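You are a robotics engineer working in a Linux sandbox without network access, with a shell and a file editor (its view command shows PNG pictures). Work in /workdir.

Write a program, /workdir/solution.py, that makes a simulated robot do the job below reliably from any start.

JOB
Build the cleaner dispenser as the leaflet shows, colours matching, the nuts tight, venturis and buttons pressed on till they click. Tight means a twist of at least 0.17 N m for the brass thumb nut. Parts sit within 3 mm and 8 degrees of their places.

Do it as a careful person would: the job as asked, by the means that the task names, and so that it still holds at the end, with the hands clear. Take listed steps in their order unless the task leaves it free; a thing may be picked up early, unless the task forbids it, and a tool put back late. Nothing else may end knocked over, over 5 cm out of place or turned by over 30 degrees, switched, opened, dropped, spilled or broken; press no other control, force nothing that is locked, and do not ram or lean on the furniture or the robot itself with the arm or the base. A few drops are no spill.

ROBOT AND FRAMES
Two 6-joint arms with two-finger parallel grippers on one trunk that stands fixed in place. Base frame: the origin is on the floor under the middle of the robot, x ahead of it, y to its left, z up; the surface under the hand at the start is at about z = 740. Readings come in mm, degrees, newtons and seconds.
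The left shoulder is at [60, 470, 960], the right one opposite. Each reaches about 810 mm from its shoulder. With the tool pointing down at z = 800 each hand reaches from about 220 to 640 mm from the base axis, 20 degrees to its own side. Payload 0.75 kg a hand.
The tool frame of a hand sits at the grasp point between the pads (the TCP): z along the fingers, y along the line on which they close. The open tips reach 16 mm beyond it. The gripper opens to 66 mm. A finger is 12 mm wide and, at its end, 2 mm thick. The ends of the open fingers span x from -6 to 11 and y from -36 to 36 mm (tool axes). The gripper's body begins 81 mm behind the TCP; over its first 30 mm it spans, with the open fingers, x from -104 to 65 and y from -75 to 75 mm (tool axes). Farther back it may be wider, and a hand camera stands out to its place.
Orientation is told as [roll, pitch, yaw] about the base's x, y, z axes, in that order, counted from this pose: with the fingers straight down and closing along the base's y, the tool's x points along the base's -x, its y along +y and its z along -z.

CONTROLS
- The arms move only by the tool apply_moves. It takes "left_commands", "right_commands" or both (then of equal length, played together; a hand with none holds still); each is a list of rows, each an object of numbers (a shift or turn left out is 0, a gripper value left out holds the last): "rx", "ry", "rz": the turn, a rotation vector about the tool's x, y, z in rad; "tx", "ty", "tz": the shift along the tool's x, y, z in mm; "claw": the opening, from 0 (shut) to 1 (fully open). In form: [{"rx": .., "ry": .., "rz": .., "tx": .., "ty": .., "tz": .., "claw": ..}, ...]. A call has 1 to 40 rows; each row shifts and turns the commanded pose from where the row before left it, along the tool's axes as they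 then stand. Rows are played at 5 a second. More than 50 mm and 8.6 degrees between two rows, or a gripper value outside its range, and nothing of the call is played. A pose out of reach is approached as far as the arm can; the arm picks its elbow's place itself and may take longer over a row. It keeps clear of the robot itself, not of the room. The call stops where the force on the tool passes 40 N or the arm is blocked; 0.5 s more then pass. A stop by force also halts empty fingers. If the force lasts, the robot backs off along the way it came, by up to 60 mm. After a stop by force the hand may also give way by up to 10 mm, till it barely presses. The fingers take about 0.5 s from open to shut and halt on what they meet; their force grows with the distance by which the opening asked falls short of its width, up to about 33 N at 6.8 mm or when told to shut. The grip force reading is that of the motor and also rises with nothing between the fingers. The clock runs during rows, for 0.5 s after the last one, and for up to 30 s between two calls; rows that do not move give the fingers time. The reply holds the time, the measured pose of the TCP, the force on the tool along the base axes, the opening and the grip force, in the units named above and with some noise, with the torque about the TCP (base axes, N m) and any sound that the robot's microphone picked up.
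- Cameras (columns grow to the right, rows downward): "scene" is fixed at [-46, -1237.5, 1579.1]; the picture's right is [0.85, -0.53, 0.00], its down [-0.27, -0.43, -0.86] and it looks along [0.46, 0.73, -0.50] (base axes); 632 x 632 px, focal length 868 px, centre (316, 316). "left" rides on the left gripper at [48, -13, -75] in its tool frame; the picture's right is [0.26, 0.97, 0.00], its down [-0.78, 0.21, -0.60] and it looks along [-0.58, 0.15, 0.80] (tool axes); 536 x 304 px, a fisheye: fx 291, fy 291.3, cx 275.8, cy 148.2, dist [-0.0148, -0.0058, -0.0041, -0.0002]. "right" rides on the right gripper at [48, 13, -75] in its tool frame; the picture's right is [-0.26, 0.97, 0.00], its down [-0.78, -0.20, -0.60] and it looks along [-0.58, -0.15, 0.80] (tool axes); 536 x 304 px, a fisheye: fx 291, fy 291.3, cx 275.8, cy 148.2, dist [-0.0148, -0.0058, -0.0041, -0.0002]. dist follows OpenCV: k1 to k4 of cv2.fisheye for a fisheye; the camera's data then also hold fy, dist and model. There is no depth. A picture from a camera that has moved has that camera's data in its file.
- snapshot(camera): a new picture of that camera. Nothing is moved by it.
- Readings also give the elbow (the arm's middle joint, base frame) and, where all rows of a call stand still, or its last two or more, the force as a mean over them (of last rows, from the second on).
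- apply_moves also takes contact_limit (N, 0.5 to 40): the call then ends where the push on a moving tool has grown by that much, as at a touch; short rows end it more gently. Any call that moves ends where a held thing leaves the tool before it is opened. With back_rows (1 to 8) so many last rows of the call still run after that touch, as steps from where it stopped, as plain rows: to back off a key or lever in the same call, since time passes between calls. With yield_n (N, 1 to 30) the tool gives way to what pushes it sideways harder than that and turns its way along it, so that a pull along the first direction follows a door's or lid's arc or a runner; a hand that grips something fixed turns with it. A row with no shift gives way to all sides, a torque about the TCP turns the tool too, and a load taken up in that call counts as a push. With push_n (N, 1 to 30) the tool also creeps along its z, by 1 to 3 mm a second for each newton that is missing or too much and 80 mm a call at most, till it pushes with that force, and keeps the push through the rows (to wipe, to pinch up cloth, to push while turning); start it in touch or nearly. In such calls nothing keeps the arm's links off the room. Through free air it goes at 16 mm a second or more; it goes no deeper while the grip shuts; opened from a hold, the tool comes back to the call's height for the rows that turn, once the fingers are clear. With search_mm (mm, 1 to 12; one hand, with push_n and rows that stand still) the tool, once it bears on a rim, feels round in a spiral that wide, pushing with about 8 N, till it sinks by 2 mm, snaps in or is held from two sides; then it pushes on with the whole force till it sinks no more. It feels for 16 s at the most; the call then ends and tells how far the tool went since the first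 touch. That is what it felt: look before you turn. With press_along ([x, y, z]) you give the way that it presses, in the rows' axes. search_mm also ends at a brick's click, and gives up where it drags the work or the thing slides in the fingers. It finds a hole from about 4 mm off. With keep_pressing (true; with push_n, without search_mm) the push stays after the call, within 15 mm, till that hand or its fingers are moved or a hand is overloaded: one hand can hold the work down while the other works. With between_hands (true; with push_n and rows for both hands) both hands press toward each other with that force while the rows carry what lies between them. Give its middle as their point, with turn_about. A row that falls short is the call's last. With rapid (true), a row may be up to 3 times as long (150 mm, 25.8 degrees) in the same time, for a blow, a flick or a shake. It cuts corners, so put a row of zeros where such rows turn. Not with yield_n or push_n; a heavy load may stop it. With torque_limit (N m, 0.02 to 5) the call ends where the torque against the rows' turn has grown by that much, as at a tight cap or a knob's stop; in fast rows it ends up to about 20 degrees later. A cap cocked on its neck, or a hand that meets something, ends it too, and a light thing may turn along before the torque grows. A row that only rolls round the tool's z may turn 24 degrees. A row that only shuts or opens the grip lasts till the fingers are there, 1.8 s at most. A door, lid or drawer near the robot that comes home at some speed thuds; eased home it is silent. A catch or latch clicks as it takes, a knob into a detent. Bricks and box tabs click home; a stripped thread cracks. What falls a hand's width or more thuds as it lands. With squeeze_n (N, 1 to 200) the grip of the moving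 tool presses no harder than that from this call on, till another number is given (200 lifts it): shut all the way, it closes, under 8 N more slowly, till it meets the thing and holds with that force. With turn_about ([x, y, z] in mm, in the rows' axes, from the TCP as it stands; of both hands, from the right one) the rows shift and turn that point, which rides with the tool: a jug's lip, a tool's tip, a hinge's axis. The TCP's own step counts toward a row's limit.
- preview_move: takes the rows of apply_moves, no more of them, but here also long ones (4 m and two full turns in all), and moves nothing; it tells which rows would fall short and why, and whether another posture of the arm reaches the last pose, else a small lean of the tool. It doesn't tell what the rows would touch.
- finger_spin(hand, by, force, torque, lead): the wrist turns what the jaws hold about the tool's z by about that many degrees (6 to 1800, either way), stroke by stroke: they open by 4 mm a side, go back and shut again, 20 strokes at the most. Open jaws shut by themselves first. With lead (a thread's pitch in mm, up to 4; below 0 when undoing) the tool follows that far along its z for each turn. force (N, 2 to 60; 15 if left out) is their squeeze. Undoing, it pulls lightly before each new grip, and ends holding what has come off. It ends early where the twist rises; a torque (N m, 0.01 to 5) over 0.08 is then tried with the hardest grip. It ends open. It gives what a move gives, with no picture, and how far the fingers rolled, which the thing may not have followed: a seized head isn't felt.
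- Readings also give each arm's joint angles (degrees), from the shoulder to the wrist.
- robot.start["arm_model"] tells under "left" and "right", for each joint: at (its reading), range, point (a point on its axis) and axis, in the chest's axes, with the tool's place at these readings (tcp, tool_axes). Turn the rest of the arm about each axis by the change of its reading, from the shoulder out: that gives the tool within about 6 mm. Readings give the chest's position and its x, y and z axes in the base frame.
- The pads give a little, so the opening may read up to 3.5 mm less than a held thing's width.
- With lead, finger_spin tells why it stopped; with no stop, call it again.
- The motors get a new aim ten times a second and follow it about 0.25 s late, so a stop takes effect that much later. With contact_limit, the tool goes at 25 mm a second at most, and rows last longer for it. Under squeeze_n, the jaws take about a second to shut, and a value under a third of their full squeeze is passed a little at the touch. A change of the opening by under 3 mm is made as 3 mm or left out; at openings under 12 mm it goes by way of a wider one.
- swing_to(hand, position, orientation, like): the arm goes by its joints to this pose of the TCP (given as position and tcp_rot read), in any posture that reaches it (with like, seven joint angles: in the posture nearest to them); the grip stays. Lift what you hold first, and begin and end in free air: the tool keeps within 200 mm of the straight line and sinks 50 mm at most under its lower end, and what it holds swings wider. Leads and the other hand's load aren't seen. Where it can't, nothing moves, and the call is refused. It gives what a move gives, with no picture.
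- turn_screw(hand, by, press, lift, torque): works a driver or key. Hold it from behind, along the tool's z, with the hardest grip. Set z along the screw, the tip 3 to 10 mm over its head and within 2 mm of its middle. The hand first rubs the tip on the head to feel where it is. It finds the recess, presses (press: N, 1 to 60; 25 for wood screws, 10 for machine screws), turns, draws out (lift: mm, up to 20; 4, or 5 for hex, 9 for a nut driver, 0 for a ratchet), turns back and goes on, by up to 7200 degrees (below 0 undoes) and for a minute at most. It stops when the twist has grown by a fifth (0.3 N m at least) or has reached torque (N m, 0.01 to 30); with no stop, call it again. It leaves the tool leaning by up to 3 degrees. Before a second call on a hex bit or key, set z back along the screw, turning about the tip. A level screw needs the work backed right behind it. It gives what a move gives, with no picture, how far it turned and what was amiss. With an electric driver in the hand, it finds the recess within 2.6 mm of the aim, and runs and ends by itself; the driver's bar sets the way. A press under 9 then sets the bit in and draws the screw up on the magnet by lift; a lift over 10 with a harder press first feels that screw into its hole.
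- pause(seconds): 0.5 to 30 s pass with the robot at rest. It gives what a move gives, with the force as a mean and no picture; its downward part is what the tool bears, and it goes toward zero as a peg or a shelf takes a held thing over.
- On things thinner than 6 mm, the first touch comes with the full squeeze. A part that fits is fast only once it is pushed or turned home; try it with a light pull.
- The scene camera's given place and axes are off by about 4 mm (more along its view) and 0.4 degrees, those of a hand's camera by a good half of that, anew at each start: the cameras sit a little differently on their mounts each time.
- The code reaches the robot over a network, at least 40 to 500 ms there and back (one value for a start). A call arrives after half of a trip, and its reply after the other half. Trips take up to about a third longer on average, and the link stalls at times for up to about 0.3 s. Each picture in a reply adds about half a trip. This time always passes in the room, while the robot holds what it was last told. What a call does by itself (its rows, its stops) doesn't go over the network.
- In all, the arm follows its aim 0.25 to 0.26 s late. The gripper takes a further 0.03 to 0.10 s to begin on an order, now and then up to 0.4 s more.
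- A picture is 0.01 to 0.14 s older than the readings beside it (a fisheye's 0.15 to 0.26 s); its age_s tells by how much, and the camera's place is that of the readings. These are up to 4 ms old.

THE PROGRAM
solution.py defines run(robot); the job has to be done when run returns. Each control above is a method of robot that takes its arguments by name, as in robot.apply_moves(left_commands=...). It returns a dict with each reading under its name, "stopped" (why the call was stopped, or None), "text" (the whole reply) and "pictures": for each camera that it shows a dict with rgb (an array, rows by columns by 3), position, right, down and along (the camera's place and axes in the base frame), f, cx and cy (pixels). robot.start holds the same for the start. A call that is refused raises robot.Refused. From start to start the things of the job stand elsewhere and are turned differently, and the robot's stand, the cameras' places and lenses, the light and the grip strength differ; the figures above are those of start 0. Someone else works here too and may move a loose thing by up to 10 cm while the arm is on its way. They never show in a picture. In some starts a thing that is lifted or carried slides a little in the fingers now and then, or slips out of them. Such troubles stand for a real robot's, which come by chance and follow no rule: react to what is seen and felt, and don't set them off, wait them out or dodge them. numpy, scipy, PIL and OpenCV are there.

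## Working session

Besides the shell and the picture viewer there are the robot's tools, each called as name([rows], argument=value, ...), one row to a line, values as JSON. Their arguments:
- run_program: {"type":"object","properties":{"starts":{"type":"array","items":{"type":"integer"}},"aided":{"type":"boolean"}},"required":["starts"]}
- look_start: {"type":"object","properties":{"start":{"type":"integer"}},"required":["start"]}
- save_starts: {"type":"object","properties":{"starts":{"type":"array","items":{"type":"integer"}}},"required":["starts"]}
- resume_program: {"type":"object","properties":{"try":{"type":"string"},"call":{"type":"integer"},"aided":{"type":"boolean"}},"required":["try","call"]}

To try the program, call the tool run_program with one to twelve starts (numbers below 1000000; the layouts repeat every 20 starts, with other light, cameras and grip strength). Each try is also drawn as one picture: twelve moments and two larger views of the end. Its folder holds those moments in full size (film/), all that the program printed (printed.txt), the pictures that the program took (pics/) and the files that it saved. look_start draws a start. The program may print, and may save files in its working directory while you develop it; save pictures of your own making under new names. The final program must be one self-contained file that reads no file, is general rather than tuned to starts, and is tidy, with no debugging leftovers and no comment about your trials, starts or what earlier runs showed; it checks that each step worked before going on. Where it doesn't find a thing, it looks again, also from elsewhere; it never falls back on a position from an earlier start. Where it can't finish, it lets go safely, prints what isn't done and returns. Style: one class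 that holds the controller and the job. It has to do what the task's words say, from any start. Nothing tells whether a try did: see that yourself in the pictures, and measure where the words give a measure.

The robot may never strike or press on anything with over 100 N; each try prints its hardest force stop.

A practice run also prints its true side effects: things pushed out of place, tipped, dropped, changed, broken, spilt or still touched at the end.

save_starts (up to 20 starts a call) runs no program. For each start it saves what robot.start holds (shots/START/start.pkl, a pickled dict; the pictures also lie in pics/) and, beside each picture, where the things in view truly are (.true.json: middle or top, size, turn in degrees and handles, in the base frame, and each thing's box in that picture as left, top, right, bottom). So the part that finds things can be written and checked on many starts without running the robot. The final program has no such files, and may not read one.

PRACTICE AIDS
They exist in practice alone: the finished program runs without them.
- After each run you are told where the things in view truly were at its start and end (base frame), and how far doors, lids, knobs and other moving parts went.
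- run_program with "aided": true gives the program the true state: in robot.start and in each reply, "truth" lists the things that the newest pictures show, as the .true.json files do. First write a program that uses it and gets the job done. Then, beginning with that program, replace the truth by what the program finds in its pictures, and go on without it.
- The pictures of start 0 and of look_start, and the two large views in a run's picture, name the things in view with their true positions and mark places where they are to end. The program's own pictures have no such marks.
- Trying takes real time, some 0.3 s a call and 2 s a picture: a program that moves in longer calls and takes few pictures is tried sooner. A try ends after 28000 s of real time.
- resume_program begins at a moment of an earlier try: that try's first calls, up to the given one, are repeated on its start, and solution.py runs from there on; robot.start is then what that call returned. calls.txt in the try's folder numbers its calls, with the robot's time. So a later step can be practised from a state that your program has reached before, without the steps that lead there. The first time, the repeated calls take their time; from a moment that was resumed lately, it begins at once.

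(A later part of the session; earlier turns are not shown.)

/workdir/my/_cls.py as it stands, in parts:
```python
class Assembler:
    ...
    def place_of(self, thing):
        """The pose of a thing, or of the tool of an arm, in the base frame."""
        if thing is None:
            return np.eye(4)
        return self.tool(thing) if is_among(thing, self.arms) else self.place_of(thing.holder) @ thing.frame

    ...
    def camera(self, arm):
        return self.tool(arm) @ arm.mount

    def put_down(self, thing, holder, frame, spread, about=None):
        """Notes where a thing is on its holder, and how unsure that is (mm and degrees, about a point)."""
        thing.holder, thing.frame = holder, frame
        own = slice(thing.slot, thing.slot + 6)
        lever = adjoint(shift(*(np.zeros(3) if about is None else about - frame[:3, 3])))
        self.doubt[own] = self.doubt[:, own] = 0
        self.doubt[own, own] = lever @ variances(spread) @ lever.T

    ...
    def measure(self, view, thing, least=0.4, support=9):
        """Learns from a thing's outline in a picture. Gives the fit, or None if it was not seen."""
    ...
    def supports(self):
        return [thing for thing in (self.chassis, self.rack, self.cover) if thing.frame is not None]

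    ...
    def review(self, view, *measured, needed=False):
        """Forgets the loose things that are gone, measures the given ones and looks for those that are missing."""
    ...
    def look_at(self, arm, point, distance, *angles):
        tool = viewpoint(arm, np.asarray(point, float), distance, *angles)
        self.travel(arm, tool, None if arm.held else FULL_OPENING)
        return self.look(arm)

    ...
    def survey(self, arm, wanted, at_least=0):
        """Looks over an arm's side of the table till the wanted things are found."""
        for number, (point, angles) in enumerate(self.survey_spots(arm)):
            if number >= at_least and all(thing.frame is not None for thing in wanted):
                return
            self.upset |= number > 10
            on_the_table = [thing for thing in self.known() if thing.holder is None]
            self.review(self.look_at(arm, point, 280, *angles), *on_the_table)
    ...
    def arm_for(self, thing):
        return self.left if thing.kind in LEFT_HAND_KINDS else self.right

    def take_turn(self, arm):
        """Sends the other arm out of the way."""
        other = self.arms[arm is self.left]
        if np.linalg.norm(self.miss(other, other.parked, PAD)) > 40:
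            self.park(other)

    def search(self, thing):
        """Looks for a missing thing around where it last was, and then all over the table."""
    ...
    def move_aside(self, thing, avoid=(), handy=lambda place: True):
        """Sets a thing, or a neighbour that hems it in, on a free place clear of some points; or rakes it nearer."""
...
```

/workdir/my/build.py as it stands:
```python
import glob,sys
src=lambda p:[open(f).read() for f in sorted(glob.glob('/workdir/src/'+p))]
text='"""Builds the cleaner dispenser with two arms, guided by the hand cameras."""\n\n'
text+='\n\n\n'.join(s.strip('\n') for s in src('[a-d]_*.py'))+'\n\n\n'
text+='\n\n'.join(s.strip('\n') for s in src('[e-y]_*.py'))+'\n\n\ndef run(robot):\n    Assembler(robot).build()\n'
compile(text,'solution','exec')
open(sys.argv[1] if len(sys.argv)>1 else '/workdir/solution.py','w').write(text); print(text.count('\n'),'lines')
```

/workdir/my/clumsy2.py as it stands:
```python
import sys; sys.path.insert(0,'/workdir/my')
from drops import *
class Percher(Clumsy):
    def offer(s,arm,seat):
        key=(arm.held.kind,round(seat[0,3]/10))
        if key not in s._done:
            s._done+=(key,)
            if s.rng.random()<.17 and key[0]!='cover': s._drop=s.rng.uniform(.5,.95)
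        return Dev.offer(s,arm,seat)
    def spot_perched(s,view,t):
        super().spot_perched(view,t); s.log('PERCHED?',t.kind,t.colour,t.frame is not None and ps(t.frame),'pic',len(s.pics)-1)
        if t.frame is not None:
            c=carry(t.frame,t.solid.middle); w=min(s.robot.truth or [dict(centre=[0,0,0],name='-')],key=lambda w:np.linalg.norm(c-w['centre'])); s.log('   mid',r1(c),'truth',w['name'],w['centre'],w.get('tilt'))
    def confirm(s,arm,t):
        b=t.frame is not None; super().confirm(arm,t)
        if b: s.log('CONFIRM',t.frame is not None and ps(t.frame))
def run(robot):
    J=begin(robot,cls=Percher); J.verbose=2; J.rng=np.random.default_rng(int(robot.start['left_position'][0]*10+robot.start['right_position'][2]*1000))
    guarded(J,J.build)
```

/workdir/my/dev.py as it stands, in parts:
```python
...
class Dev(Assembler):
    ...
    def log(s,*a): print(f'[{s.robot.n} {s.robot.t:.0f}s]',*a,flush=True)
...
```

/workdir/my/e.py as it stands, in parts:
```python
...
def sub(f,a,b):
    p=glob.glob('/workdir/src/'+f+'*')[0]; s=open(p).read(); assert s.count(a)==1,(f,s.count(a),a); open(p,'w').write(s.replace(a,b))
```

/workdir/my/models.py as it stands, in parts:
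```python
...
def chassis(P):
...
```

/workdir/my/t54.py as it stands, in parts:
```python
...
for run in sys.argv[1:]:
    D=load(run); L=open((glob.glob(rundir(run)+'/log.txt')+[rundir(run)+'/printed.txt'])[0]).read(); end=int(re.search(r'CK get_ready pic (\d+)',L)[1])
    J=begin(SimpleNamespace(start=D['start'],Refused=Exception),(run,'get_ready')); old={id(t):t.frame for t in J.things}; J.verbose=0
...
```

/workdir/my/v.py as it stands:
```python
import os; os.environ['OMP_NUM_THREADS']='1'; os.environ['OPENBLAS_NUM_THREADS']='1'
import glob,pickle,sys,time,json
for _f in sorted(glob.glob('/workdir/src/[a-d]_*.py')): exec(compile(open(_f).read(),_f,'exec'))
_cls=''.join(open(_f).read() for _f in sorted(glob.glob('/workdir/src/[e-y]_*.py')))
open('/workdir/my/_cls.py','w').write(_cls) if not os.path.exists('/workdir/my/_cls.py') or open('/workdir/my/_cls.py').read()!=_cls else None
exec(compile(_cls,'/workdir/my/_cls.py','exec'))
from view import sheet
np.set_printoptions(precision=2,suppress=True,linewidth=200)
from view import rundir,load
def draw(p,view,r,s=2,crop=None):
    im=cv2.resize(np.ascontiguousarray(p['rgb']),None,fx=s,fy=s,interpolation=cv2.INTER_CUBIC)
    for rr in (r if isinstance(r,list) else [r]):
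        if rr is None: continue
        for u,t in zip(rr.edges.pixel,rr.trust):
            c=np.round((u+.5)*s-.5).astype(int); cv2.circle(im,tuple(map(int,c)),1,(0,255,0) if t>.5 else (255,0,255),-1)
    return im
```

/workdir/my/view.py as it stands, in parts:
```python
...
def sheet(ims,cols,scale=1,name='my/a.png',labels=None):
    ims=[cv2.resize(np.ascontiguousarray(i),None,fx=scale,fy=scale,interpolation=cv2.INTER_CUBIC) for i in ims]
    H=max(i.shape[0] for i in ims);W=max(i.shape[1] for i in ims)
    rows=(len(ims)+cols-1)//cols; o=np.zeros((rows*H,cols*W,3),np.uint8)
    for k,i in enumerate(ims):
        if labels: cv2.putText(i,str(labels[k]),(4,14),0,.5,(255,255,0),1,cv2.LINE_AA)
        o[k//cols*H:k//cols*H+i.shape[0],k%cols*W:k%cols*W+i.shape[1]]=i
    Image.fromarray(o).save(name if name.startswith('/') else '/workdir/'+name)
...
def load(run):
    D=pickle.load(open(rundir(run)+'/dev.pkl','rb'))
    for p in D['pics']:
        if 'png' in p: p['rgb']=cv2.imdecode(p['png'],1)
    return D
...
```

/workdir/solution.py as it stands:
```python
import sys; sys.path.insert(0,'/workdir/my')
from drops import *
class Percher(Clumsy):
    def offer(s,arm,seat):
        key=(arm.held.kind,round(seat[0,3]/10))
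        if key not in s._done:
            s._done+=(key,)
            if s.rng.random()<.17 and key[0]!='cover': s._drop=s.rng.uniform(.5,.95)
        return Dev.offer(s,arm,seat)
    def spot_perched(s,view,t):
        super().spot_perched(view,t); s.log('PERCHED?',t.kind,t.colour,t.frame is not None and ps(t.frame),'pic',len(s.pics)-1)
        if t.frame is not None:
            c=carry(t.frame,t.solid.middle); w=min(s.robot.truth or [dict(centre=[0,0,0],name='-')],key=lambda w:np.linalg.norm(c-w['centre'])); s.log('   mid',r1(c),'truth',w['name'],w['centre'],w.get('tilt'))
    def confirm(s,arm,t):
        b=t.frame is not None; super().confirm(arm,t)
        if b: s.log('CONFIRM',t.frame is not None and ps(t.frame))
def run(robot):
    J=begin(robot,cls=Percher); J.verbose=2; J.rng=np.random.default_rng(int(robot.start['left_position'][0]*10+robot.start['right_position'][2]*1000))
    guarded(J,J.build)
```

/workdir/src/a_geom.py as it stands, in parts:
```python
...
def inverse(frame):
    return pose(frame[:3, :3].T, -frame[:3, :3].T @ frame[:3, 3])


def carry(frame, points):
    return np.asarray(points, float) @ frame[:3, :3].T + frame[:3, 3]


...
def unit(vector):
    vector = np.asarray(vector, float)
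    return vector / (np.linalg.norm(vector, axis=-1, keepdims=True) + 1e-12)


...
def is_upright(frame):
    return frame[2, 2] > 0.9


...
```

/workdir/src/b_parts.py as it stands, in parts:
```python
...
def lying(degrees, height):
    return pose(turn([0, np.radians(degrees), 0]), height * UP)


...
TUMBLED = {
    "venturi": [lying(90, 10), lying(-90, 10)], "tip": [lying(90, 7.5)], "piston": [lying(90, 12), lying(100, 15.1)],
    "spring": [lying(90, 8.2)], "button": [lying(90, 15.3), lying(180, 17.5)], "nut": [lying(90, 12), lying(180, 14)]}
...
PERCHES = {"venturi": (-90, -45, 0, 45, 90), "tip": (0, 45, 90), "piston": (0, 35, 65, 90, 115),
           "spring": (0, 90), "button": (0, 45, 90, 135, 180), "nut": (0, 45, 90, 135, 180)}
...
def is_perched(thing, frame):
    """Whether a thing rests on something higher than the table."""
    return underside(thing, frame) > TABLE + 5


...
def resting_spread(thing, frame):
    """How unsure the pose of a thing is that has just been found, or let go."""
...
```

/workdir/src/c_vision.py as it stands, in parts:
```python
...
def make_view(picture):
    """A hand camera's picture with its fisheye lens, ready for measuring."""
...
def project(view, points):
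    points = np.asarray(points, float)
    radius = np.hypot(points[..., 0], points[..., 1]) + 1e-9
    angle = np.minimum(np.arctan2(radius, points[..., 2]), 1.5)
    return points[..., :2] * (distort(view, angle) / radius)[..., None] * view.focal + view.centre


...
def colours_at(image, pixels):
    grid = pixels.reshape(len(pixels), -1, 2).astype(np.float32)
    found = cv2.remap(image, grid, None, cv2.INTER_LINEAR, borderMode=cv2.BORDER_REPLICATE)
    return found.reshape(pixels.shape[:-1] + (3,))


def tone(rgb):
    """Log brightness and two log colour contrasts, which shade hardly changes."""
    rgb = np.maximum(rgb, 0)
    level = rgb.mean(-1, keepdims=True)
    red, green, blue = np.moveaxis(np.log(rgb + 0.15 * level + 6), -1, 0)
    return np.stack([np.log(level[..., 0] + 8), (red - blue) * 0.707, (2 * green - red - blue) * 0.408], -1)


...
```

```bash
cd /workdir/my; cat > t81.py <<'EOF'
from dev import *
import re
def shade(view,seen):
    eye=inverse(seen)[:3,3]; end=0.5 if eye[2]<8 else 16.6
    a=np.linspace(0,2*np.pi,12,endpoint=False); ring=np.c_[np.cos(a),np.sin(a),0*a]
    m,r=(tone(colours_at(view.rgb,project(view,carry(seen,k*ring+end*UP))))[:,0].mean() for k in (2,10))
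    return r-m,abs(unit(eye-end*UP)[2]),end,np.linalg.norm(eye)
ims=[];lab=[]
for f in sorted(glob.glob('/workdir/runs/*/log.txt')):
    L=[l for l in open(f) if 'FOUND button' in l]
    if not L: continue
    try: D=pickle.load(open(f.replace('log.txt','dev.pkl'),'rb'))['pics']
    except Exception as e: continue
    for l in L:
        i=int(re.search(r'pic (\d+)',l)[1]); col=l.split()[4]
        if i+1>=len(D): continue
        p=D[i]; p['rgb']=cv2.imdecode(p['png'],1); v=make_view(p)
        F=[F for k,c,F in D[i+1].get('things',[]) if k=='button' and c==col]
        if not F: continue
        seen=inverse(p['C'])@F[0]; s=shade(v,seen)
        u=project(v,carry(seen,8*UP)).round().astype(int); im=np.pad(p['rgb'],((40,40),(40,40),(0,0)))[u[1]:u[1]+80,u[0]:u[0]+80]
        if im.shape[:2]==(80,80): ims.append(im); lab.append(f"{s[0]:.2f} {s[1]:.2f} {'S' if s[2]<8 else 'T'}")
print(len(ims)); sheet(ims,10,1.9,labels=lab)
EOF
python3 t81.py
```

```text
19
```

View /workdir/my/a.png

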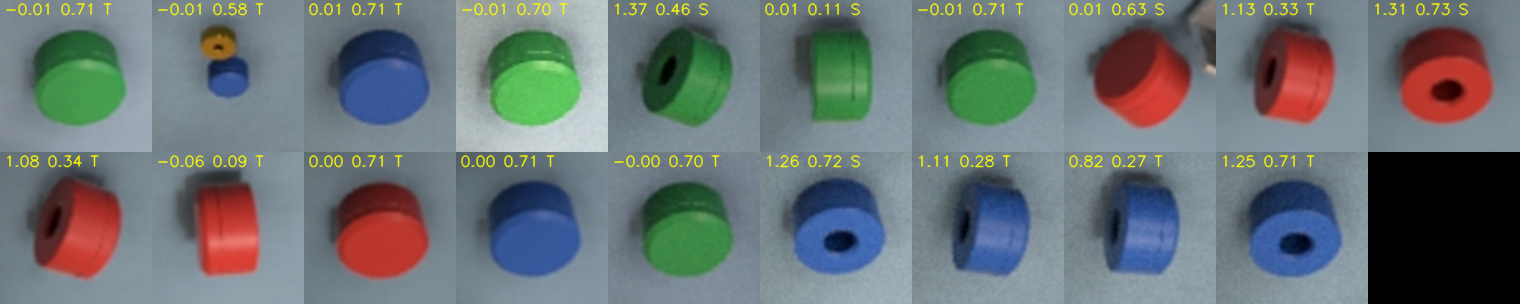

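```bash
cd /workdir/my; cat e.py; cat > ed1.py <<'EOF'
from e import sub
sub('c_vision','''def silhouette(view, solid''','''def is_reversed(view, seen):
    """Whether the end of a button that faces the camera shows the dark socket where it should not, or the reverse."""
    eye, angles = inverse(seen)[:3, 3], np.linspace(0, 2 * np.pi, 12, endpoint=False)
    socket_due = eye[2] < 8
    end, ring = (0.5 if socket_due else 16.6) * UP, np.c_[np.cos(angles), np.sin(angles), np.zeros(12)]
    middle, rim = (tone(colours_at(view.rgb, project(view, carry(seen, end + size * ring))))[:, 0].mean()
                   for size in (2, 10))
    return abs(unit(eye - end)[2]) > 0.2 and (rim - middle > 0.4) != socket_due


def silhouette(view, solid''')
sub('f_sense','''        if not self.measure(view, thing, least):
            thing.frame = None

    def share_shown''','''        if not self.measure(view, thing, least):
            thing.frame = None
        elif thing.kind == "button" and self.upset and is_reversed(view, inverse(self.camera(view.arm)) @ thing.frame):
            frame = frame @ lying(180, 17.5)
            self.put_down(thing, None, frame, resting_spread(thing, frame), carry(frame, thing.solid.middle))
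            self.measure(view, thing, least)

    def share_shown''')
sub('b_parts','''           "spring": (0, 90), "button": (0, 45, 90, 135, 180), "nut": (0, 45, 90, 135, 180)}''','''           "button": (0, 45, 90, 135, 180), "nut": (0, 45, 90, 135, 180)}''')
sub('f_sense','''self.supports() if thing.kind in PERCHES else ():''','''self.supports() if thing.kind in TUMBLED else ():''')
sub('h_handle','''        arm, here = self.arm_for(thing), self.place_of(thing)
        if is_upright(here):''','''        arm, here = self.arm_for(thing), self.place_of(thing)
        if is_perched(thing, here):
            return self.move_aside(thing)
        if is_upright(here):''')
sub('h_handle','''        """Looks for a missing thing around where it last was, and then all over the table."""
        arm = self.arm_for(thing) if thing.last is None else self.arms[bool(thing.last[1] < 0)]
        for distance, angles in ((200, (15, 0, 0)), (320, (10, 30, 0)), (320, (10, -30, 0))):
            if thing.frame is None and thing.last is not None:
                self.take_turn(arm)
                view = self.look_at(arm, np.r_[thing.last[:2], TABLE], distance, *angles)
                self.review(view)
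                if thing.frame is None and self.upset and thing.kind in PERCHES:
                    self.spot_perched(view, thing)
                    self.confirm(arm, thing)
        for looker in (arm, self.arms[arm is self.left]):
            if thing.frame is None:
                self.take_turn(looker)
                self.survey(looker, [thing])
''','''        """Looks for a missing thing around where it last was, all over the table, and closely over the chassis."""
        arm = self.arm_for(thing) if thing.last is None else self.arms[bool(thing.last[1] < 0)]
        if thing.last is not None:
            self.search_around(thing, thing.last, (200, 15, 0), (320, 10, 30), (320, 10, -30))
        for looker in (arm, self.arms[arm is self.left]):
            if thing.frame is None:
                self.take_turn(looker)
                self.survey(looker, [thing])
        for x, y in product((-34, 34, -102, 102), (-15, 60)):
            self.search_around(thing, carry(self.chassis.frame, [x, y, 0]), (200, 8, 0))

    def search_around(self, thing, point, *looks):
        """Looks at a point of the table from some distances and sides, till a missing thing is found."""
        arm = self.arms[bool(point[1] < 0)]
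        for look in looks:
            if thing.frame is None:
                self.take_turn(arm)
                view = self.look_at(arm, np.r_[point[:2], TABLE], *look)
                self.review(view, self.chassis)
                if thing.frame is None and self.upset and thing.kind in PERCHES:
                    self.spot_perched(view, thing)
                    self.confirm(arm, thing)
''')
EOF
python3 ed1.py; cat ../src/i_job.py ../src/l_build.py
```

```text
import glob
def sub(f,a,b):
    p=glob.glob('/workdir/src/'+f+'*')[0]; s=open(p).read(); assert s.count(a)==1,(f,s.count(a),a); open(p,'w').write(s.replace(a,b))
    # ------------------------------------------------------------ making room

    def loose_parts(self):
        return [thing for thing in self.known() if thing.holder is None and thing.kind not in ("chassis", "rack")]

    def in_the_way(self, zone, margin, mover):
        tree = cKDTree(zone)
        return [thing for thing in self.loose_parts()
                if thing is not mover and tree.query(carry(thing.frame, thing.solid.skin))[0].min() < margin]

    def clear_way(self, zone, margin, mover):
        """Puts aside whatever stands near the points that a thing, or a hand, is to pass."""
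        for arm in self.arms:
            if arm.held:
                self.lay_down(arm)
        for _ in self.things:
            for thing in self.things:
                if thing is not self.rack:
                    self.seek(thing)
            blockers = self.in_the_way(zone, margin, mover)
            if not blockers:
                return
            self.move_aside(min(blockers, key=lambda blocker: blocker.frame[0, 3]), zone)
        raise RuntimeError(f"no room for the {mover.kind}")

    def draw_chassis_near(self):
        """Drags the chassis, stretch by stretch, to where both arms reach it from above."""
        chassis, goal = self.chassis, BUILD_PLACE
        for attempt in range(7):
            if slide_between(chassis.frame, goal) < 5 + 2 * attempt:
                return
            stop, holds = self.plan_drag(goal)
            hands = np.vstack([carry(grasp.frame, HAND_SKIN) for _, grasp in holds])
            self.clear_way(np.vstack([swept(chassis.solid.skin, chassis.frame, goal),
                                      swept(hands[hands[:, 2] < 85], chassis.frame, stop)]), 16, chassis)
            self.take_turn(holds[0][0])
            try:
                self.drag_chassis([(arm, self.grip_chassis(arm, grasp)) for arm, grasp in holds], stop)
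            finally:
                self.release_chassis([arm for arm, _ in holds])
        raise RuntimeError("the chassis does not come to its place")

    def plan_drag(self, goal):
        """The chassis's next stop, and its holds: both hands on the posts, or else one on the middle valve."""
        for arms, longest in ((self.arms, 165), (self.arms, 100), ([self.right], 70), ([self.left], 70)):
            stop = partway(self.chassis.frame, goal, 1 / np.ceil(slide_between(self.chassis.frame, goal) / longest))
            suits = on_own_post if len(arms) == 2 else on_valve
            grasps = [self.choose_grasp(arm, self.chassis, stop, suits, self.loose_parts()) for arm in arms]
            if None not in grasps:
                return stop, list(zip(arms, grasps))
        raise RuntimeError("no way to take the chassis")

    def grip_chassis(self, arm, grasp):
        """Gives the pose of the tool on the chassis, once the fingers have closed."""
        chassis = self.chassis
        self.approach(arm, shift(0, 0, 15) @ hover_over(chassis.frame @ grasp.frame), PAD, room_for(grasp.width))
        require(self.remeasure(self.look(arm), chassis, [6, 6, 0, 0, 0, 2]), "the chassis is not where it was")
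        self.align(arm, chassis.frame @ grasp.frame @ shift(-2, 0, 0), PAD, 1.5)
        self.set_fingers(arm, 0)
        require(abs(arm.opening - grasp.width) <= 3, "the fingers did not close on the chassis")
        return inverse(chassis.frame) @ self.tool(arm)

    def release_chassis(self, arms):
        for arm in arms:
            self.relax(arm)
            self.set_fingers(arm, room_for(max(arm.opening, POST_WIDTH)))
        for arm in arms:
            self.lift_off(arm)
        self.take_turn(arms[0])
        self.find_chassis(arms[0])

    def drag_chassis(self, grips, goal):
        """Pulls, harder and harder, till the chassis has come as far as a goal."""
        def way_left():
            return np.ravel([((goal - self.chassis.frame) @ grip)[:3, 3] for _, grip in grips])

        way = unit(way_left())
        for force in np.divide(DRAGGING_FORCES, len(grips)):
            stopped = self.play_together([(arm, self.dragging_aims(arm, grip, goal, force)) for arm, grip in grips])
            first, last = (carry(self.tool(arm) @ inverse(grip), [x, VALVE_ROW, 0])
                           for (arm, grip), x in zip((grips[0], grips[-1]), STUDS))
            self.chassis.frame = standing(*(first + last)[:2] / 2, heading(last - first)) @ shift(0, -VALVE_ROW, 0)
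            if stopped or way_left() @ way < 6:
                return

    def dragging_aims(self, arm, grip, goal, force):
        way, angles, aims = ((goal - self.chassis.frame) @ grip)[:3, 3], arm.angles, []
        pull = force * way / max(np.linalg.norm(way), 8)
        for share in np.linspace(0, 1, 3 + int(slide_between(self.chassis.frame, goal) / 10))[1:]:
            before, angles = angles, self.angles_for(arm, partway(self.chassis.frame, goal, share) @ grip, angles)
            aims.append(aim_for(arm, angles, sense_of(angles - before), pull))
        return aims

    def draw_cover_near(self):
        """Draws the cover in till it can be taken from above."""
        arm, cover = self.right, self.cover
        self.lose(cover)
        for _ in range(6):
            self.seek(cover)
            inward = (arm.shoulder - cover.frame[:3, 3]) * [1, 1, 0]
            away = np.linalg.norm(inward)
            if away < REACH - 8:
                return self.clear_way(carry(cover.frame, cover.solid.skin), 12, cover)
            across = cover.frame[:3, 1] * np.sign(cover.frame[:3, 1] @ inward)
            hooked = away < HOOKING_REACH - arm.margin and angle_between(across, inward) < 45
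            pull = (away - REACH + 20) * across if hooked else 55 * unit(inward)
            zone = swept(cover.solid.skin, cover.frame, shift(*pull) @ cover.frame)
            self.clear_way(zone, 18 if hooked else 30, cover)
            self.rake(arm, cover, pull, hooked)
        raise RuntimeError("the cover does not come within reach")

    def rake(self, arm, thing, pull, hooked=False):
        """Slides a thing over the table, with the open fingers hooked behind it or the shut ones pressed on its top."""
        def touch(share, tilt):
            middle, radius = carry(thing.frame, thing.solid.middle), thing.solid.high[1]
            if hooked:
                point = middle - 2.5 * UP - (radius + 8 * (not share) + 10 * np.tan(np.radians(tilt + 11))) * unit(pull)
            else:
                point = middle + (middle[2] - TABLE) * UP + 12 * (thing is self.cover) * unit(pull)
            return pose(leaning(heading(-pull), tilt), point + share * pull) @ shift(*-FINGER_HEEL)

        first, last = (min(range(8, 61, 2), key=lambda tilt: strain(arm, touch(share, tilt))) for share in (0, 1))
        require(strain(arm, touch(0, first)) < np.inf, f"the {thing.kind} is too far away")
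        self.take_turn(arm)
        self.approach(arm, raised(arm, touch(0, first), 30, FINGER_HEEL), FINGER_HEEL, FULL_OPENING * hooked)
        self.loosen(thing, [1.5, 1.5, 0, 0, 0, 1])
        self.review(self.look(arm), thing, needed=True)
        require(thing.frame is not None, f"the {thing.kind} is not where it was")
        self.align(arm, shift(0, 0, 0 if hooked else 3) @ touch(0, first), FINGER_HEEL, 2.5)
        path = [touch(share, first + share * (last - first)) for share in np.linspace(0, 1, 5)]
        self.glide(arm, *path, step=10, rest=3, force=(not hooked) * RAKING_FORCE * (0.4 * unit(pull) - UP))
        self.glide(arm, shift(*25 * UP - 8 * unit(pull)) @ self.tool(arm), step=10)
        thing.frame = shift(*pull) @ thing.frame
        self.lose(thing)

    def get_ready(self):
        for arm in self.arms:
            self.relax(arm)
            self.park(arm)
        self.find_chassis(self.left)
        for arm in self.arms:
            self.calibrate(arm, CALIBRATION_VIEWS)
            self.survey(arm, [thing for thing in self.things if self.arm_for(thing) is arm], 3)

    # ------------------------------------------------------------ the job

    def build(self):
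        steps = list(STEPS)
        try:
            self.persist(self.get_ready)
            self.persist(self.draw_chassis_near)
            for arm in self.arms:
                self.persist(self.calibrate, arm, CALIBRATION_VIEWS[1:3])
            while steps:
                self.persist(self.install, *steps[0])
                steps.pop(0)
            print("The dispenser is built.")
        except Exception as failure:
            print(f"Stopped: {failure}. Not done:", ", ".join(f"{colour} {kind}" for kind, colour, _ in steps))
        for arm in self.arms:
            with suppress(Exception):
                self.persist(self.retire, arm)

    def retire(self, arm):
        """Puts down what a hand still holds and takes it off the work."""
        if arm.held:
            self.lay_down(arm)
        self.park(arm)
```

```bash
cd /workdir; python3 my/build.py my/out.py && python3 my/lint.py; cp my/clumsy2.py solution.py
```

```text
2207 lines
unused top []
dups []
unused methods []
unused fields []
unused in for_fitting {'arm'}
unused in on_valve {'arm'}
undefined []
lines 2208 >120 0 >130 0 max 120
```

run_program(starts=[401,402,409,405,407,408], aided=true)

```text
start 401: the program ran to its end; ended at 2235 s after 1386 calls; force stops 0; side effects: none; picture: runs/066_start401/film.png
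truly, at the start (base frame, mm): dispenser chassis middle [553.0, 7.0, 771.0], turned -82.0 degrees; red piston middle [579.0, 262.0, 770.0], turned 108.0 degrees; yellow metering tip middle [675.0, 242.0, 758.0], turned 82.0 degrees; return spring middle [362.0, -127.0, 751.0], turned 126.0 degrees; blue piston middle [625.0, 341.0, 770.0], turned 87.0 degrees; purple metering tip middle [686.0, 321.0, 758.0], turned 82.0 degrees; return spring middle [407.0, -221.0, 751.0], turned 72.0 degrees; green piston middle [531.0, 212.0, 770.0], turned 94.0 degrees; orange metering tip middle [681.0, 282.0, 758.0], turned 82.0 degrees; return spring middle [514.0, -250.0, 751.0], turned 118.0 degrees; valve cover middle [669.0, -335.0, 747.0], turned -90.0 degrees; venturi middle [368.0, 140.0, 756.0], turned -84.0 degrees; red push button middle [545.0, -371.0, 749.0], turned 91.0 degrees; venturi middle [428.0, 199.0, 756.0], turned -94.0 degrees; blue push button middle [410.0, -171.0, 749.0], turned 115.0 degrees; venturi middle [402.0, 318.0, 756.0], turned -126.0 degrees
truly, at the end (base frame, mm): dispenser chassis middle [287.0, -10.0, 771.0], turned -93.0 degrees; red piston middle [335.0, 47.0, 790.0], turned 59.0 degrees; yellow metering tip middle [279.0, 50.0, 785.0], turned 35.0 degrees; return spring middle [334.0, 48.0, 797.0], turned 138.0 degrees; purple metering tip middle [276.0, -18.0, 785.0], turned -174.0 degrees; orange metering tip middle [273.0, -86.0, 785.0], turned 146.0 degrees; return spring middle [331.0, -20.0, 797.0], turned 145.0 degrees; valve cover middle [332.0, -21.0, 778.0], turned -93.0 degrees; venturi middle [269.0, -17.0, 764.0], turned -93.0 degrees; red push button middle [335.0, 47.0, 817.0], turned 164.0 degrees; venturi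 middle [272.0, 50.0, 764.0], turned -92.0 degrees; blue push button middle [332.0, -20.0, 817.0], turned 129.0 degrees; venturi middle [266.0, -85.0, 764.0], turned -92.0 degrees; green push button middle [329.0, -88.0, 817.0], turned 126.0 degrees; brass thumb nut middle [326.0, -130.0, 793.0], turned 94.0 degrees; brass thumb nut middle [336.0, 90.0, 793.0], turned 77.0 degrees
5 setbacks; The dispenser is built.

start 402: the program ran to its end; ended at 1852 s after 888 calls; force stops 0; side effects: none; picture: runs/066_start402/film.png
truly, at the start (base frame, mm): dispenser chassis middle [536.0, -5.0, 771.0], turned -82.0 degrees; red piston middle [642.0, 192.0, 770.0], turned 104.0 degrees; yellow metering tip middle [713.0, 230.0, 758.0], turned 102.0 degrees; return spring middle [527.0, -314.0, 751.0], turned 80.0 degrees; blue piston middle [537.0, 278.0, 770.0], turned 98.0 degrees; purple metering tip middle [696.0, 308.0, 758.0], turned 102.0 degrees; return spring middle [539.0, -191.0, 751.0], turned 102.0 degrees; green piston middle [536.0, 180.0, 770.0], turned 72.0 degrees; orange metering tip middle [705.0, 269.0, 758.0], turned 102.0 degrees; return spring middle [381.0, -267.0, 751.0], turned 109.0 degrees; valve cover middle [666.0, -344.0, 747.0], turned -93.0 degrees; venturi middle [421.0, 204.0, 756.0], turned -74.0 degrees; red push button middle [526.0, -405.0, 749.0], turned 90.0 degrees; venturi middle [373.0, 147.0, 756.0], turned -101.0 degrees; blue push button middle [600.0, -231.0, 749.0], turned 84.0 degrees; venturi middle [401.0, 294.0, 756.0], turned -111.0 degrees
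truly, at the end (base frame, mm): dispenser chassis middle [291.0, 1.0, 771.0], turned -92.0 degrees; red piston middle [642.0, 192.0, 770.0], turned 104.0 degrees; yellow metering tip middle [713.0, 230.0, 758.0], turned 102.0 degrees; return spring middle [527.0, -314.0, 751.0], turned 80.0 degrees; blue piston middle [537.0, 278.0, 770.0], turned 98.0 degrees; purple metering tip middle [696.0, 308.0, 758.0], turned 102.0 degrees; return spring middle [539.0, -191.0, 751.0], turned 102.0 degrees; green piston middle [536.0, 180.0, 770.0], turned 72.0 degrees; orange metering tip middle [705.0, 269.0, 758.0], turned 102.0 degrees; return spring middle [381.0, -267.0, 751.0], turned 109.0 degrees; valve cover middle [666.0, -344.0, 747.0], turned -93.0 degrees; venturi middle [494.0, 123.0, 756.0], turned 104.0 degrees; red push button middle [526.0, -405.0, 749.0], turned 90.0 degrees; venturi middle [273.0, -7.0, 764.0], turned -91.0 degrees; blue push button middle [600.0, -231.0, 749.0], turned 84.0 degrees; venturi middle [302.0, 25.0, 769.0], turned -105.0 degrees
10 setbacks; Stopped: the venturi does not go down. Not done: white venturi, yellow tip, purple tip, or

start 409: the program ran to its end; ended at 946 s after 531 calls; force stops 0; side effects: none; picture: runs/066_start409/film.png
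truly, at the start (base frame, mm): dispenser chassis middle [568.0, -96.0, 771.0], turned -73.0 degrees; red piston middle [564.0, 173.0, 770.0], turned 95.0 degrees; yellow metering tip middle [646.0, 155.0, 758.0], turned 85.0 degrees; return spring middle [327.0, -268.0, 751.0], turned 123.0 degrees; blue piston middle [515.0, 143.0, 770.0], turned 70.0 degrees; purple metering tip middle [653.0, 234.0, 758.0], turned 85.0 degrees; return spring middle [412.0, -360.0, 751.0], turned 55.0 degrees; green piston middle [570.0, 106.0, 770.0], turned 94.0 degrees; orange metering tip middle [650.0, 194.0, 758.0], turned 85.0 degrees; return spring middle [459.0, -480.0, 751.0], turned 102.0 degrees; valve cover middle [704.0, -457.0, 747.0], turned -92.0 degrees; venturi middle [382.0, 6.0, 756.0], turned -112.0 degrees; red push button middle [596.0, -447.0, 749.0], turned 85.0 degrees; venturi middle [378.0, 72.0, 756.0], turned -88.0 degrees; blue push button middle [502.0, -293.0, 749.0], turned 69.0 degrees; venturi middle [480.0, 201.0, 756.0], turned -110.0 degrees
truly, at the end (base frame, mm): dispenser chassis middle [291.0, -9.0, 771.0], turned -92.0 degrees; red piston middle [564.0, 173.0, 770.0], turned 95.0 degrees; yellow metering tip middle [282.0, 52.0, 785.0], turned 58.0 degrees; return spring middle [327.0, -268.0, 751.0], turned 123.0 degrees; blue piston middle [515.0, 143.0, 770.0], turned 70.0 degrees; purple metering tip middle [388.0, -64.0, 748.0], turned -9.0 degrees; return spring middle [412.0, -360.0, 751.0], turned 55.0 degrees; green piston middle [570.0, 106.0, 770.0], turned 94.0 degrees; orange metering tip middle [649.0, 195.0, 758.0], turned 84.0 degrees; return spring middle [459.0, -480.0, 751.0], turned 102.0 degrees; valve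 cover middle [704.0, -457.0, 747.0], turned -92.0 degrees; venturi middle [275.0, 52.0, 764.0], turned -92.0 degrees; red push button middle [596.0, -447.0, 749.0], turned 85.0 degrees; venturi middle [273.0, -16.0, 764.0], turned -92.0 degrees; blue push button middle [502.0, -293.0, 749.0], turned 69.0 degrees; venturi middle [271.0, -84.0, 764.0], turned -91.0 degrees
10 setbacks; Stopped: no way to move the tip. Not done: purple tip, orange tip, red piston, blue piston

start 405: the program ran to its end; ended at 2202 s after 1226 calls; force stops 0; side effects: none; picture: runs/066_start405/film.png
truly, at the start (base frame, mm): dispenser chassis middle [563.0, -30.0, 771.0], turned -76.0 degrees; red piston middle [594.0, 249.0, 770.0], turned 61.0 degrees; yellow metering tip middle [682.0, 249.0, 758.0], turned 83.0 degrees; return spring middle [391.0, -191.0, 751.0], turned 104.0 degrees; blue piston middle [606.0, 305.0, 770.0], turned 103.0 degrees; purple metering tip middle [692.0, 328.0, 758.0], turned 83.0 degrees; return spring middle [457.0, -234.0, 751.0], turned 56.0 degrees; green piston middle [567.0, 179.0, 770.0], turned 102.0 degrees; orange metering tip middle [687.0, 288.0, 758.0], turned 83.0 degrees; return spring middle [466.0, -329.0, 751.0], turned 52.0 degrees; valve cover middle [691.0, -377.0, 747.0], turned -104.0 degrees; venturi middle [498.0, 185.0, 756.0], turned -54.0 degrees; red push button middle [535.0, -381.0, 749.0], turned 78.0 degrees; venturi middle [374.0, 192.0, 756.0], turned -67.0 degrees; blue push button middle [402.0, -143.0, 749.0], turned 117.0 degrees; venturi middle [432.0, 346.0, 756.0], turned -65.0 degrees
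truly, at the end (base frame, mm): dispenser chassis middle [289.0, -7.0, 771.0], turned -91.0 degrees; red piston middle [334.0, 53.0, 790.0], turned 20.0 degrees; yellow metering tip middle [279.0, 54.0, 785.0], turned 22.0 degrees; return spring middle [334.0, -15.0, 797.0], turned 118.0 degrees; blue piston middle [334.0, -15.0, 790.0], turned 57.0 degrees; purple metering tip middle [278.0, -15.0, 785.0], turned 22.0 degrees; return spring middle [334.0, 54.0, 797.0], turned 85.0 degrees; orange metering tip middle [277.0, -82.0, 787.0], turned -99.0 degrees; return spring middle [333.0, -82.0, 797.0], turned -73.0 degrees; valve cover middle [334.0, -14.0, 778.0], turned -91.0 degrees; venturi middle [270.0, -82.0, 764.0], turned -90.0 degrees; red push button middle [334.0, 53.0, 817.0], turned 121.0 degrees; venturi middle [271.0, -14.0, 764.0], turned -90.0 degrees; blue push button middle [334.0, -15.0, 817.0], turned 131.0 degrees; venturi middle [272.0, 54.0, 764.0], turned -90.0 degrees; green push button middle [333.0, -83.0, 817.0], turned 112.0 degrees
5 setbacks; The dispenser is built.

start 407: the program ran to its end; ended at 718 s after 371 calls; force stops 0; side effects: none; picture: runs/066_start407/film.png
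truly, at the start (base frame, mm): dispenser chassis middle [562.0, -93.0, 771.0], turned -98.0 degrees; red piston middle [591.0, 141.0, 770.0], turned 69.0 degrees; yellow metering tip middle [689.0, 161.0, 758.0], turned 102.0 degrees; return spring middle [357.0, -267.0, 751.0], turned 125.0 degrees; blue piston middle [466.0, 236.0, 770.0], turned 82.0 degrees; purple metering tip middle [673.0, 240.0, 758.0], turned 102.0 degrees; return spring middle [352.0, -384.0, 751.0], turned 60.0 degrees; green piston middle [655.0, 99.0, 770.0], turned 66.0 degrees; orange metering tip middle [681.0, 201.0, 758.0], turned 102.0 degrees; return spring middle [599.0, -478.0, 751.0], turned 129.0 degrees; valve cover middle [667.0, -455.0, 747.0], turned -87.0 degrees; venturi middle [488.0, 94.0, 756.0], turned -97.0 degrees; red push button middle [590.0, -345.0, 749.0], turned 80.0 degrees; venturi middle [379.0, 74.0, 756.0], turned -93.0 degrees; blue push button middle [560.0, -280.0, 749.0], turned 82.0 degrees; venturi middle [502.0, 141.0, 756.0], turned -90.0 degrees
truly, at the end (base frame, mm): dispenser chassis middle [274.0, -15.0, 771.0], turned -93.0 degrees; red piston middle [591.0, 141.0, 770.0], turned 69.0 degrees; yellow metering tip middle [267.0, 45.0, 785.0], turned 9.0 degrees; blue piston middle [466.0, 236.0, 770.0], turned 82.0 degrees; purple metering tip middle [263.0, -22.0, 785.0], turned 43.0 degrees; return spring middle [352.0, -384.0, 751.0], turned 60.0 degrees; green piston middle [655.0, 99.0, 770.0], turned 66.0 degrees; orange metering tip middle [707.0, -139.0, 748.0], turned 27.0 degrees; return spring middle [599.0, -478.0, 751.0], turned 129.0 degrees; valve cover middle [667.0, -455.0, 747.0], turned -87.0 degrees; venturi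 middle [260.0, 46.0, 764.0], turned -94.0 degrees; red push button middle [590.0, -345.0, 749.0], turned 80.0 degrees; venturi middle [252.0, -90.0, 764.0], turned -93.0 degrees; blue push button middle [560.0, -280.0, 749.0], turned 82.0 degrees; venturi middle [256.0, -22.0, 764.0], turned -93.0 degrees; green push button middle [430.0, -297.0, 749.0], turned 85.0 degrees
9 setbacks; Stopped: the tip is too far away. Not done: orange tip, red piston, blue piston, green pis

start 408: the program ran to its end; ended at 2202 s after 1234 calls; force stops 0; side effects: none; picture: runs/066_start408/film.png
truly, at the start (base frame, mm): dispenser chassis middle [563.0, -21.0, 771.0], turned -105.0 degrees; red piston middle [495.0, 185.0, 770.0], turned 128.0 degrees; yellow metering tip middle [682.0, 243.0, 758.0], turned 55.0 degrees; return spring middle [403.0, -150.0, 751.0], turned 104.0 degrees; blue piston middle [456.0, 311.0, 770.0], turned 75.0 degrees; purple metering tip middle [728.0, 308.0, 758.0], turned 55.0 degrees; return spring middle [472.0, -247.0, 751.0], turned 65.0 degrees; green piston middle [592.0, 191.0, 770.0], turned 125.0 degrees; orange metering tip middle [705.0, 275.0, 758.0], turned 55.0 degrees; return spring middle [386.0, -346.0, 751.0], turned 121.0 degrees; valve cover middle [659.0, -361.0, 747.0], turned -92.0 degrees; venturi middle [378.0, 159.0, 756.0], turned -92.0 degrees; red push button middle [513.0, -401.0, 749.0], turned 115.0 degrees; venturi middle [500.0, 233.0, 756.0], turned -90.0 degrees; blue push button middle [537.0, -219.0, 749.0], turned 61.0 degrees; venturi middle [554.0, 369.0, 756.0], turned -76.0 degrees
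truly, at the end (base frame, mm): dispenser chassis middle [298.0, -1.0, 771.0], turned -92.0 degrees; red piston middle [344.0, 57.0, 790.0], turned 95.0 degrees; yellow metering tip middle [287.0, 59.0, 786.0], turned 32.0 degrees; return spring middle [398.0, -211.0, 751.0], turned 103.0 degrees; blue piston middle [343.0, -11.0, 790.0], turned 29.0 degrees; purple metering tip middle [282.0, -9.0, 789.0], turned -15.0 degrees; return spring middle [472.0, -247.0, 751.0], turned 65.0 degrees; green piston middle [339.0, -80.0, 790.0], turned 103.0 degrees; orange metering tip middle [282.0, -77.0, 786.0], turned -13.0 degrees; return spring middle [386.0, -346.0, 751.0], turned 121.0 degrees; valve cover middle [302.0, -5.0, 791.0], turned -92.0 degrees; venturi middle [280.0, -8.0, 764.0], turned -92.0 degrees; red push button middle [513.0, -401.0, 749.0], turned 115.0 degrees; venturi middle [277.0, -76.0, 764.0], turned -92.0 degrees; blue push button middle [537.0, -219.0, 749.0], turned 61.0 degrees; venturi middle [282.0, 59.0, 764.0], turned -92.0 degrees
9 setbacks; Stopped: a cover is not to be found. Not done: black cover, brass nut, brass nut, wire spr
```

```bash
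cd /workdir; for s in 402 409 407 408; do echo == $s; grep -nE "DROP|PERCHED.*\[.*\].*\[|mid |CONFIRM|setback|FOUND|make_handy|Stopped|rake" runs/066_start$s/log.txt | cut -c1-170 | head -34; done
```

```text
== 402
87:[137 257s] DROP venturi white 12/19 [277.1, 53.9, 851.5]
88:setback: the held thing left the tool
94:[141 264s] FOUND venturi white [299.6, 146.6, 750.2, 175.5, 90.2] pic 31 truth ('venturi', [291.0, 160.0, 750.0], 90)
98:[143 267s] FOUND venturi white [299.6, 146.0, 750.2, 131.5, 90.8] pic 32 truth ('venturi', [291.0, 160.0, 750.0], 90)
121:[175 309s] make_handy venturi [299.6, 146.0, 750.2, 131.3, 90.8]
125:setback: the venturi is not where it was
127:[181 325s] make_handy venturi [299.5, 146.0, 750.2, 131.3, 90.8]
161:[230 395s] make_handy venturi [299.5, 145.9, 750.2, 131.4, 90.8]
177:[251 436s] FOUND venturi white [373.1, 241.2, 750.0, 33.5, 89.6] pic 45 truth ('venturi', [369.0, 224.0, 750.0], 90)
181:[253 440s] FOUND venturi white [373.1, 241.0, 750.0, 31.8, 89.7] pic 46 truth ('venturi', [369.0, 224.0, 750.0], 90)
182:[253 440s] make_handy venturi [373.1, 241.0, 750.0, 31.8, 89.7]
198:[274 476s] FOUND venturi white [356.7, 223.7, 740.0, 47.5, 0.0] pic 49 truth ('venturi', [365.0, 218.0, 756.0], 0)
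202:[276 480s] FOUND venturi white [357.3, 223.8, 740.0, 47.6, 0.0] pic 50 truth ('venturi', [365.0, 218.0, 756.0], 0)
203:[276 480s] make_handy venturi [357.3, 223.8, 740.0, 47.6, 0.0]
221:[305 529s] DROP venturi white 13/21 [285.3, -55.2, 852.4]
222:setback: the held thing left the tool
229:[310 542s]    mid [287.8, 59.1, 764.7] truth venturi [276.0, 55.0, 764.0] 0
235:[314 556s] CONFIRM False
242:[318 572s]    mid [290.8, 11.5, 794.5] truth dispenser chassis [293.0, -6.0, 771.0] 0
246:[320 581s] CONFIRM False
261:[405 755s]    mid [287.4, 55.2, 764.8] truth venturi [276.0, 55.0, 764.0] 0
266:[409 771s] CONFIRM [281.1, 55.2, 748.1, 88.5, 0.6]
300:setback: the venturi does not go down
344:setback: the venturi does not go down
352:setback: out of reach
392:setback: the venturi does not go down
439:setback: the venturi does not go down
480:setback: the venturi does not go down
520:setback: the venturi does not go down
522:Stopped: the venturi does not go down. Not done: white venturi, yellow tip, purple tip, orange tip, red piston, blue piston, green piston, black cover, brass nut, bra
== 409
102:[168 305s] DROP venturi white 16/19 [280.3, 55.9, 811.3]
103:setback: the held thing left the tool
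110:[173 314s]    mid [273.9, 50.0, 772.6] truth venturi [274.0, 47.0, 772.0] 55
115:[177 330s] CONFIRM [277.7, 63.0, 761.1, -113.2, 54.5]
116:[177 330s] make_handy venturi [277.7, 63.0, 761.1, -113.2, 54.5]
132:[198 361s] FOUND venturi white [456.3, 72.7, 749.2, -52.8, 87.8] pic 43 truth ('venturi', [453.0, 52.0, 750.0], 90)
136:[200 364s] FOUND venturi white [456.5, 72.5, 749.3, -51.1, 88.1] pic 44 truth ('venturi', [453.0, 52.0, 750.0], 90)
182:[268 450s] make_handy venturi [456.5, 72.4, 749.3, -51.7, 88.0]
198:[289 487s] FOUND venturi white [409.5, 197.5, 749.4, 9.6, 88.5] pic 53 truth ('venturi', [427.0, 191.0, 750.0], 90)
202:[291 491s] FOUND venturi white [409.7, 197.5, 749.4, 7.4, 88.4] pic 54 truth ('venturi', [427.0, 191.0, 750.0], 90)
203:[291 491s] make_handy venturi [409.7, 197.5, 749.4, 7.4, 88.4]
219:[312 525s] FOUND venturi white [434.9, 202.1, 740.0, 10.7, 0.0] pic 57 truth ('venturi', [436.0, 192.0, 756.0], 0)
223:[314 528s] FOUND venturi white [434.8, 202.2, 740.0, 10.6, 0.0] pic 58 truth ('venturi', [436.0, 192.0, 756.0], 0)
224:[314 528s] make_handy venturi [434.8, 202.2, 740.0, 10.6, 0.0]
264:[376 619s] DROP tip yellow 14/22 [334.5, 71.8, 855.6]
265:setback: the held thing left the tool
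271:[380 626s] FOUND tip yellow [425.0, 84.1, 747.4, -116.1, 90.0] pic 66 truth ('yellow metering tip', [414.0, 68.0, 748.0], 90)
275:[382 630s] FOUND tip yellow [424.3, 84.6, 747.3, -122.1, 89.9] pic 67 truth ('yellow metering tip', [414.0, 68.0, 748.0], 90)
276:[382 630s] make_handy tip [424.3, 84.6, 747.3, -122.1, 89.9]
292:[403 671s] FOUND tip yellow [363.7, 192.7, 747.2, 27.1, 89.6] pic 70 truth ('yellow metering tip', [378.0, 197.0, 747.0], 90)
296:[405 675s] FOUND tip yellow [363.5, 192.6, 747.2, 26.8, 89.6] pic 71 truth ('yellow metering tip', [378.0, 197.0, 747.0], 90)
297:[405 675s] make_handy tip [363.5, 192.6, 747.2, 26.8, 89.6]
313:[426 712s] FOUND tip yellow [379.1, 203.1, 740.7, 0.0, 0.0] pic 74 truth ('yellow metering tip', [381.0, 199.0, 756.0], 0)
317:[428 715s] FOUND tip yellow [379.3, 203.0, 740.6, 0.0, 0.0] pic 75 truth ('yellow metering tip', [381.0, 199.0, 756.0], 0)
341:[461 765s] DROP tip purple 17/25 [323.6, 15.3, 855.4]
342:setback: the held thing left the tool
352:[469 778s] FOUND tip purple [387.1, -78.1, 747.3, 47.1, 89.9] pic 82 truth ('purple metering tip', [388.0, -64.0, 748.0], 90)
358:[474 791s] FOUND tip purple [391.5, -44.5, 747.3, -101.5, 89.7] pic 84 truth ('purple metering tip', [388.0, -64.0, 748.0], 90)
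359:[474 791s] make_handy tip [391.5, -44.5, 747.3, -101.5, 89.7]
361:setback: no way to move the tip
366:[477 804s] FOUND tip purple [391.4, -44.2, 747.3, -98.9, 89.8] pic 85 truth ('purple metering tip', [388.0, -64.0, 748.0], 90)
370:[479 808s] FOUND tip purple [391.9, -44.4, 747.1, -99.5, 89.2] pic 86 truth ('purple metering tip', [388.0, -64.0, 748.0], 90)
371:[479 808s] make_handy tip [391.9, -44.4, 747.1, -99.5, 89.2]
373:setback: no way to move the tip
== 407
154:setback: the venturi is not where it was
223:[345 608s] DROP tip orange 20/27 [294.1, -68.6, 856.5]
224:setback: the held thing left the tool
235:[358 637s] FOUND tip orange [722.3, -103.3, 747.4, -65.2, 89.8] pic 59 truth None
240:[360 642s] FOUND tip orange [717.5, -106.8, 747.1, -57.5, 89.8] pic 60 truth None
241:[360 642s] make_handy tip [717.5, -106.8, 747.1, -57.5, 89.8]
242:[360 642s] rake tip [717.5, -106.8, 747.1, -57.5, 89.8] [-48.1, -26.6, 0.0]
243:setback: the tip is too far away
245:[362 654s] make_handy tip [717.5, -106.8, 747.1, -57.5, 89.8]
246:[362 654s] rake tip [717.5, -106.8, 747.1, -57.5, 89.8] [-48.1, -26.6, 0.0]
247:setback: the tip is too far away
249:[364 665s] make_handy tip [717.5, -106.8, 747.1, -57.5, 89.8]
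250:[364 665s] rake tip [717.5, -106.8, 747.1, -57.5, 89.8] [-48.1, -26.6, 0.0]
251:setback: the tip is too far away
253:[365 674s] make_handy tip [717.5, -106.8, 747.1, -57.5, 89.8]
254:[365 674s] rake tip [717.5, -106.8, 747.1, -57.5, 89.8] [-48.1, -26.6, 0.0]
255:setback: the tip is too far away
257:[366 684s] make_handy tip [717.5, -106.8, 747.1, -57.5, 89.8]
258:[366 684s] rake tip [717.5, -106.8, 747.1, -57.5, 89.8] [-48.1, -26.6, 0.0]
259:setback: the tip is too far away
261:[367 693s] make_handy tip [717.5, -106.8, 747.1, -57.5, 89.8]
262:[367 693s] rake tip [717.5, -106.8, 747.1, -57.5, 89.8] [-48.1, -26.6, 0.0]
263:setback: the tip is too far away
265:[368 702s] make_handy tip [717.5, -106.8, 747.1, -57.5, 89.8]
266:[368 702s] rake tip [717.5, -106.8, 747.1, -57.5, 89.8] [-48.1, -26.6, 0.0]
267:setback: the tip is too far away
269:Stopped: the tip is too far away. Not done: orange tip, red piston, blue piston, green piston, black cover, brass nut, brass nut, wire spring, wire spring, wire sprin
== 408
98:setback: the venturi is not where it was
308:[485 751s] rake cover [656.8, -360.6, 740.0, 88.2, 0.0] [-29.6, 0.9, -0.0]
340:setback: the cover does not sit in its place
356:setback: a cover is not to be found
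372:setback: a cover is not to be found
389:setback: a cover is not to be found
406:setback: a cover is not to be found
423:setback: a cover is not to be found
439:setback: a cover is not to be found
455:setback: a cover is not to be found
457:Stopped: a cover is not to be found. Not done: black cover, brass nut, brass nut, wire spring, wire spring, wire spring, red button, blue button, green button
```

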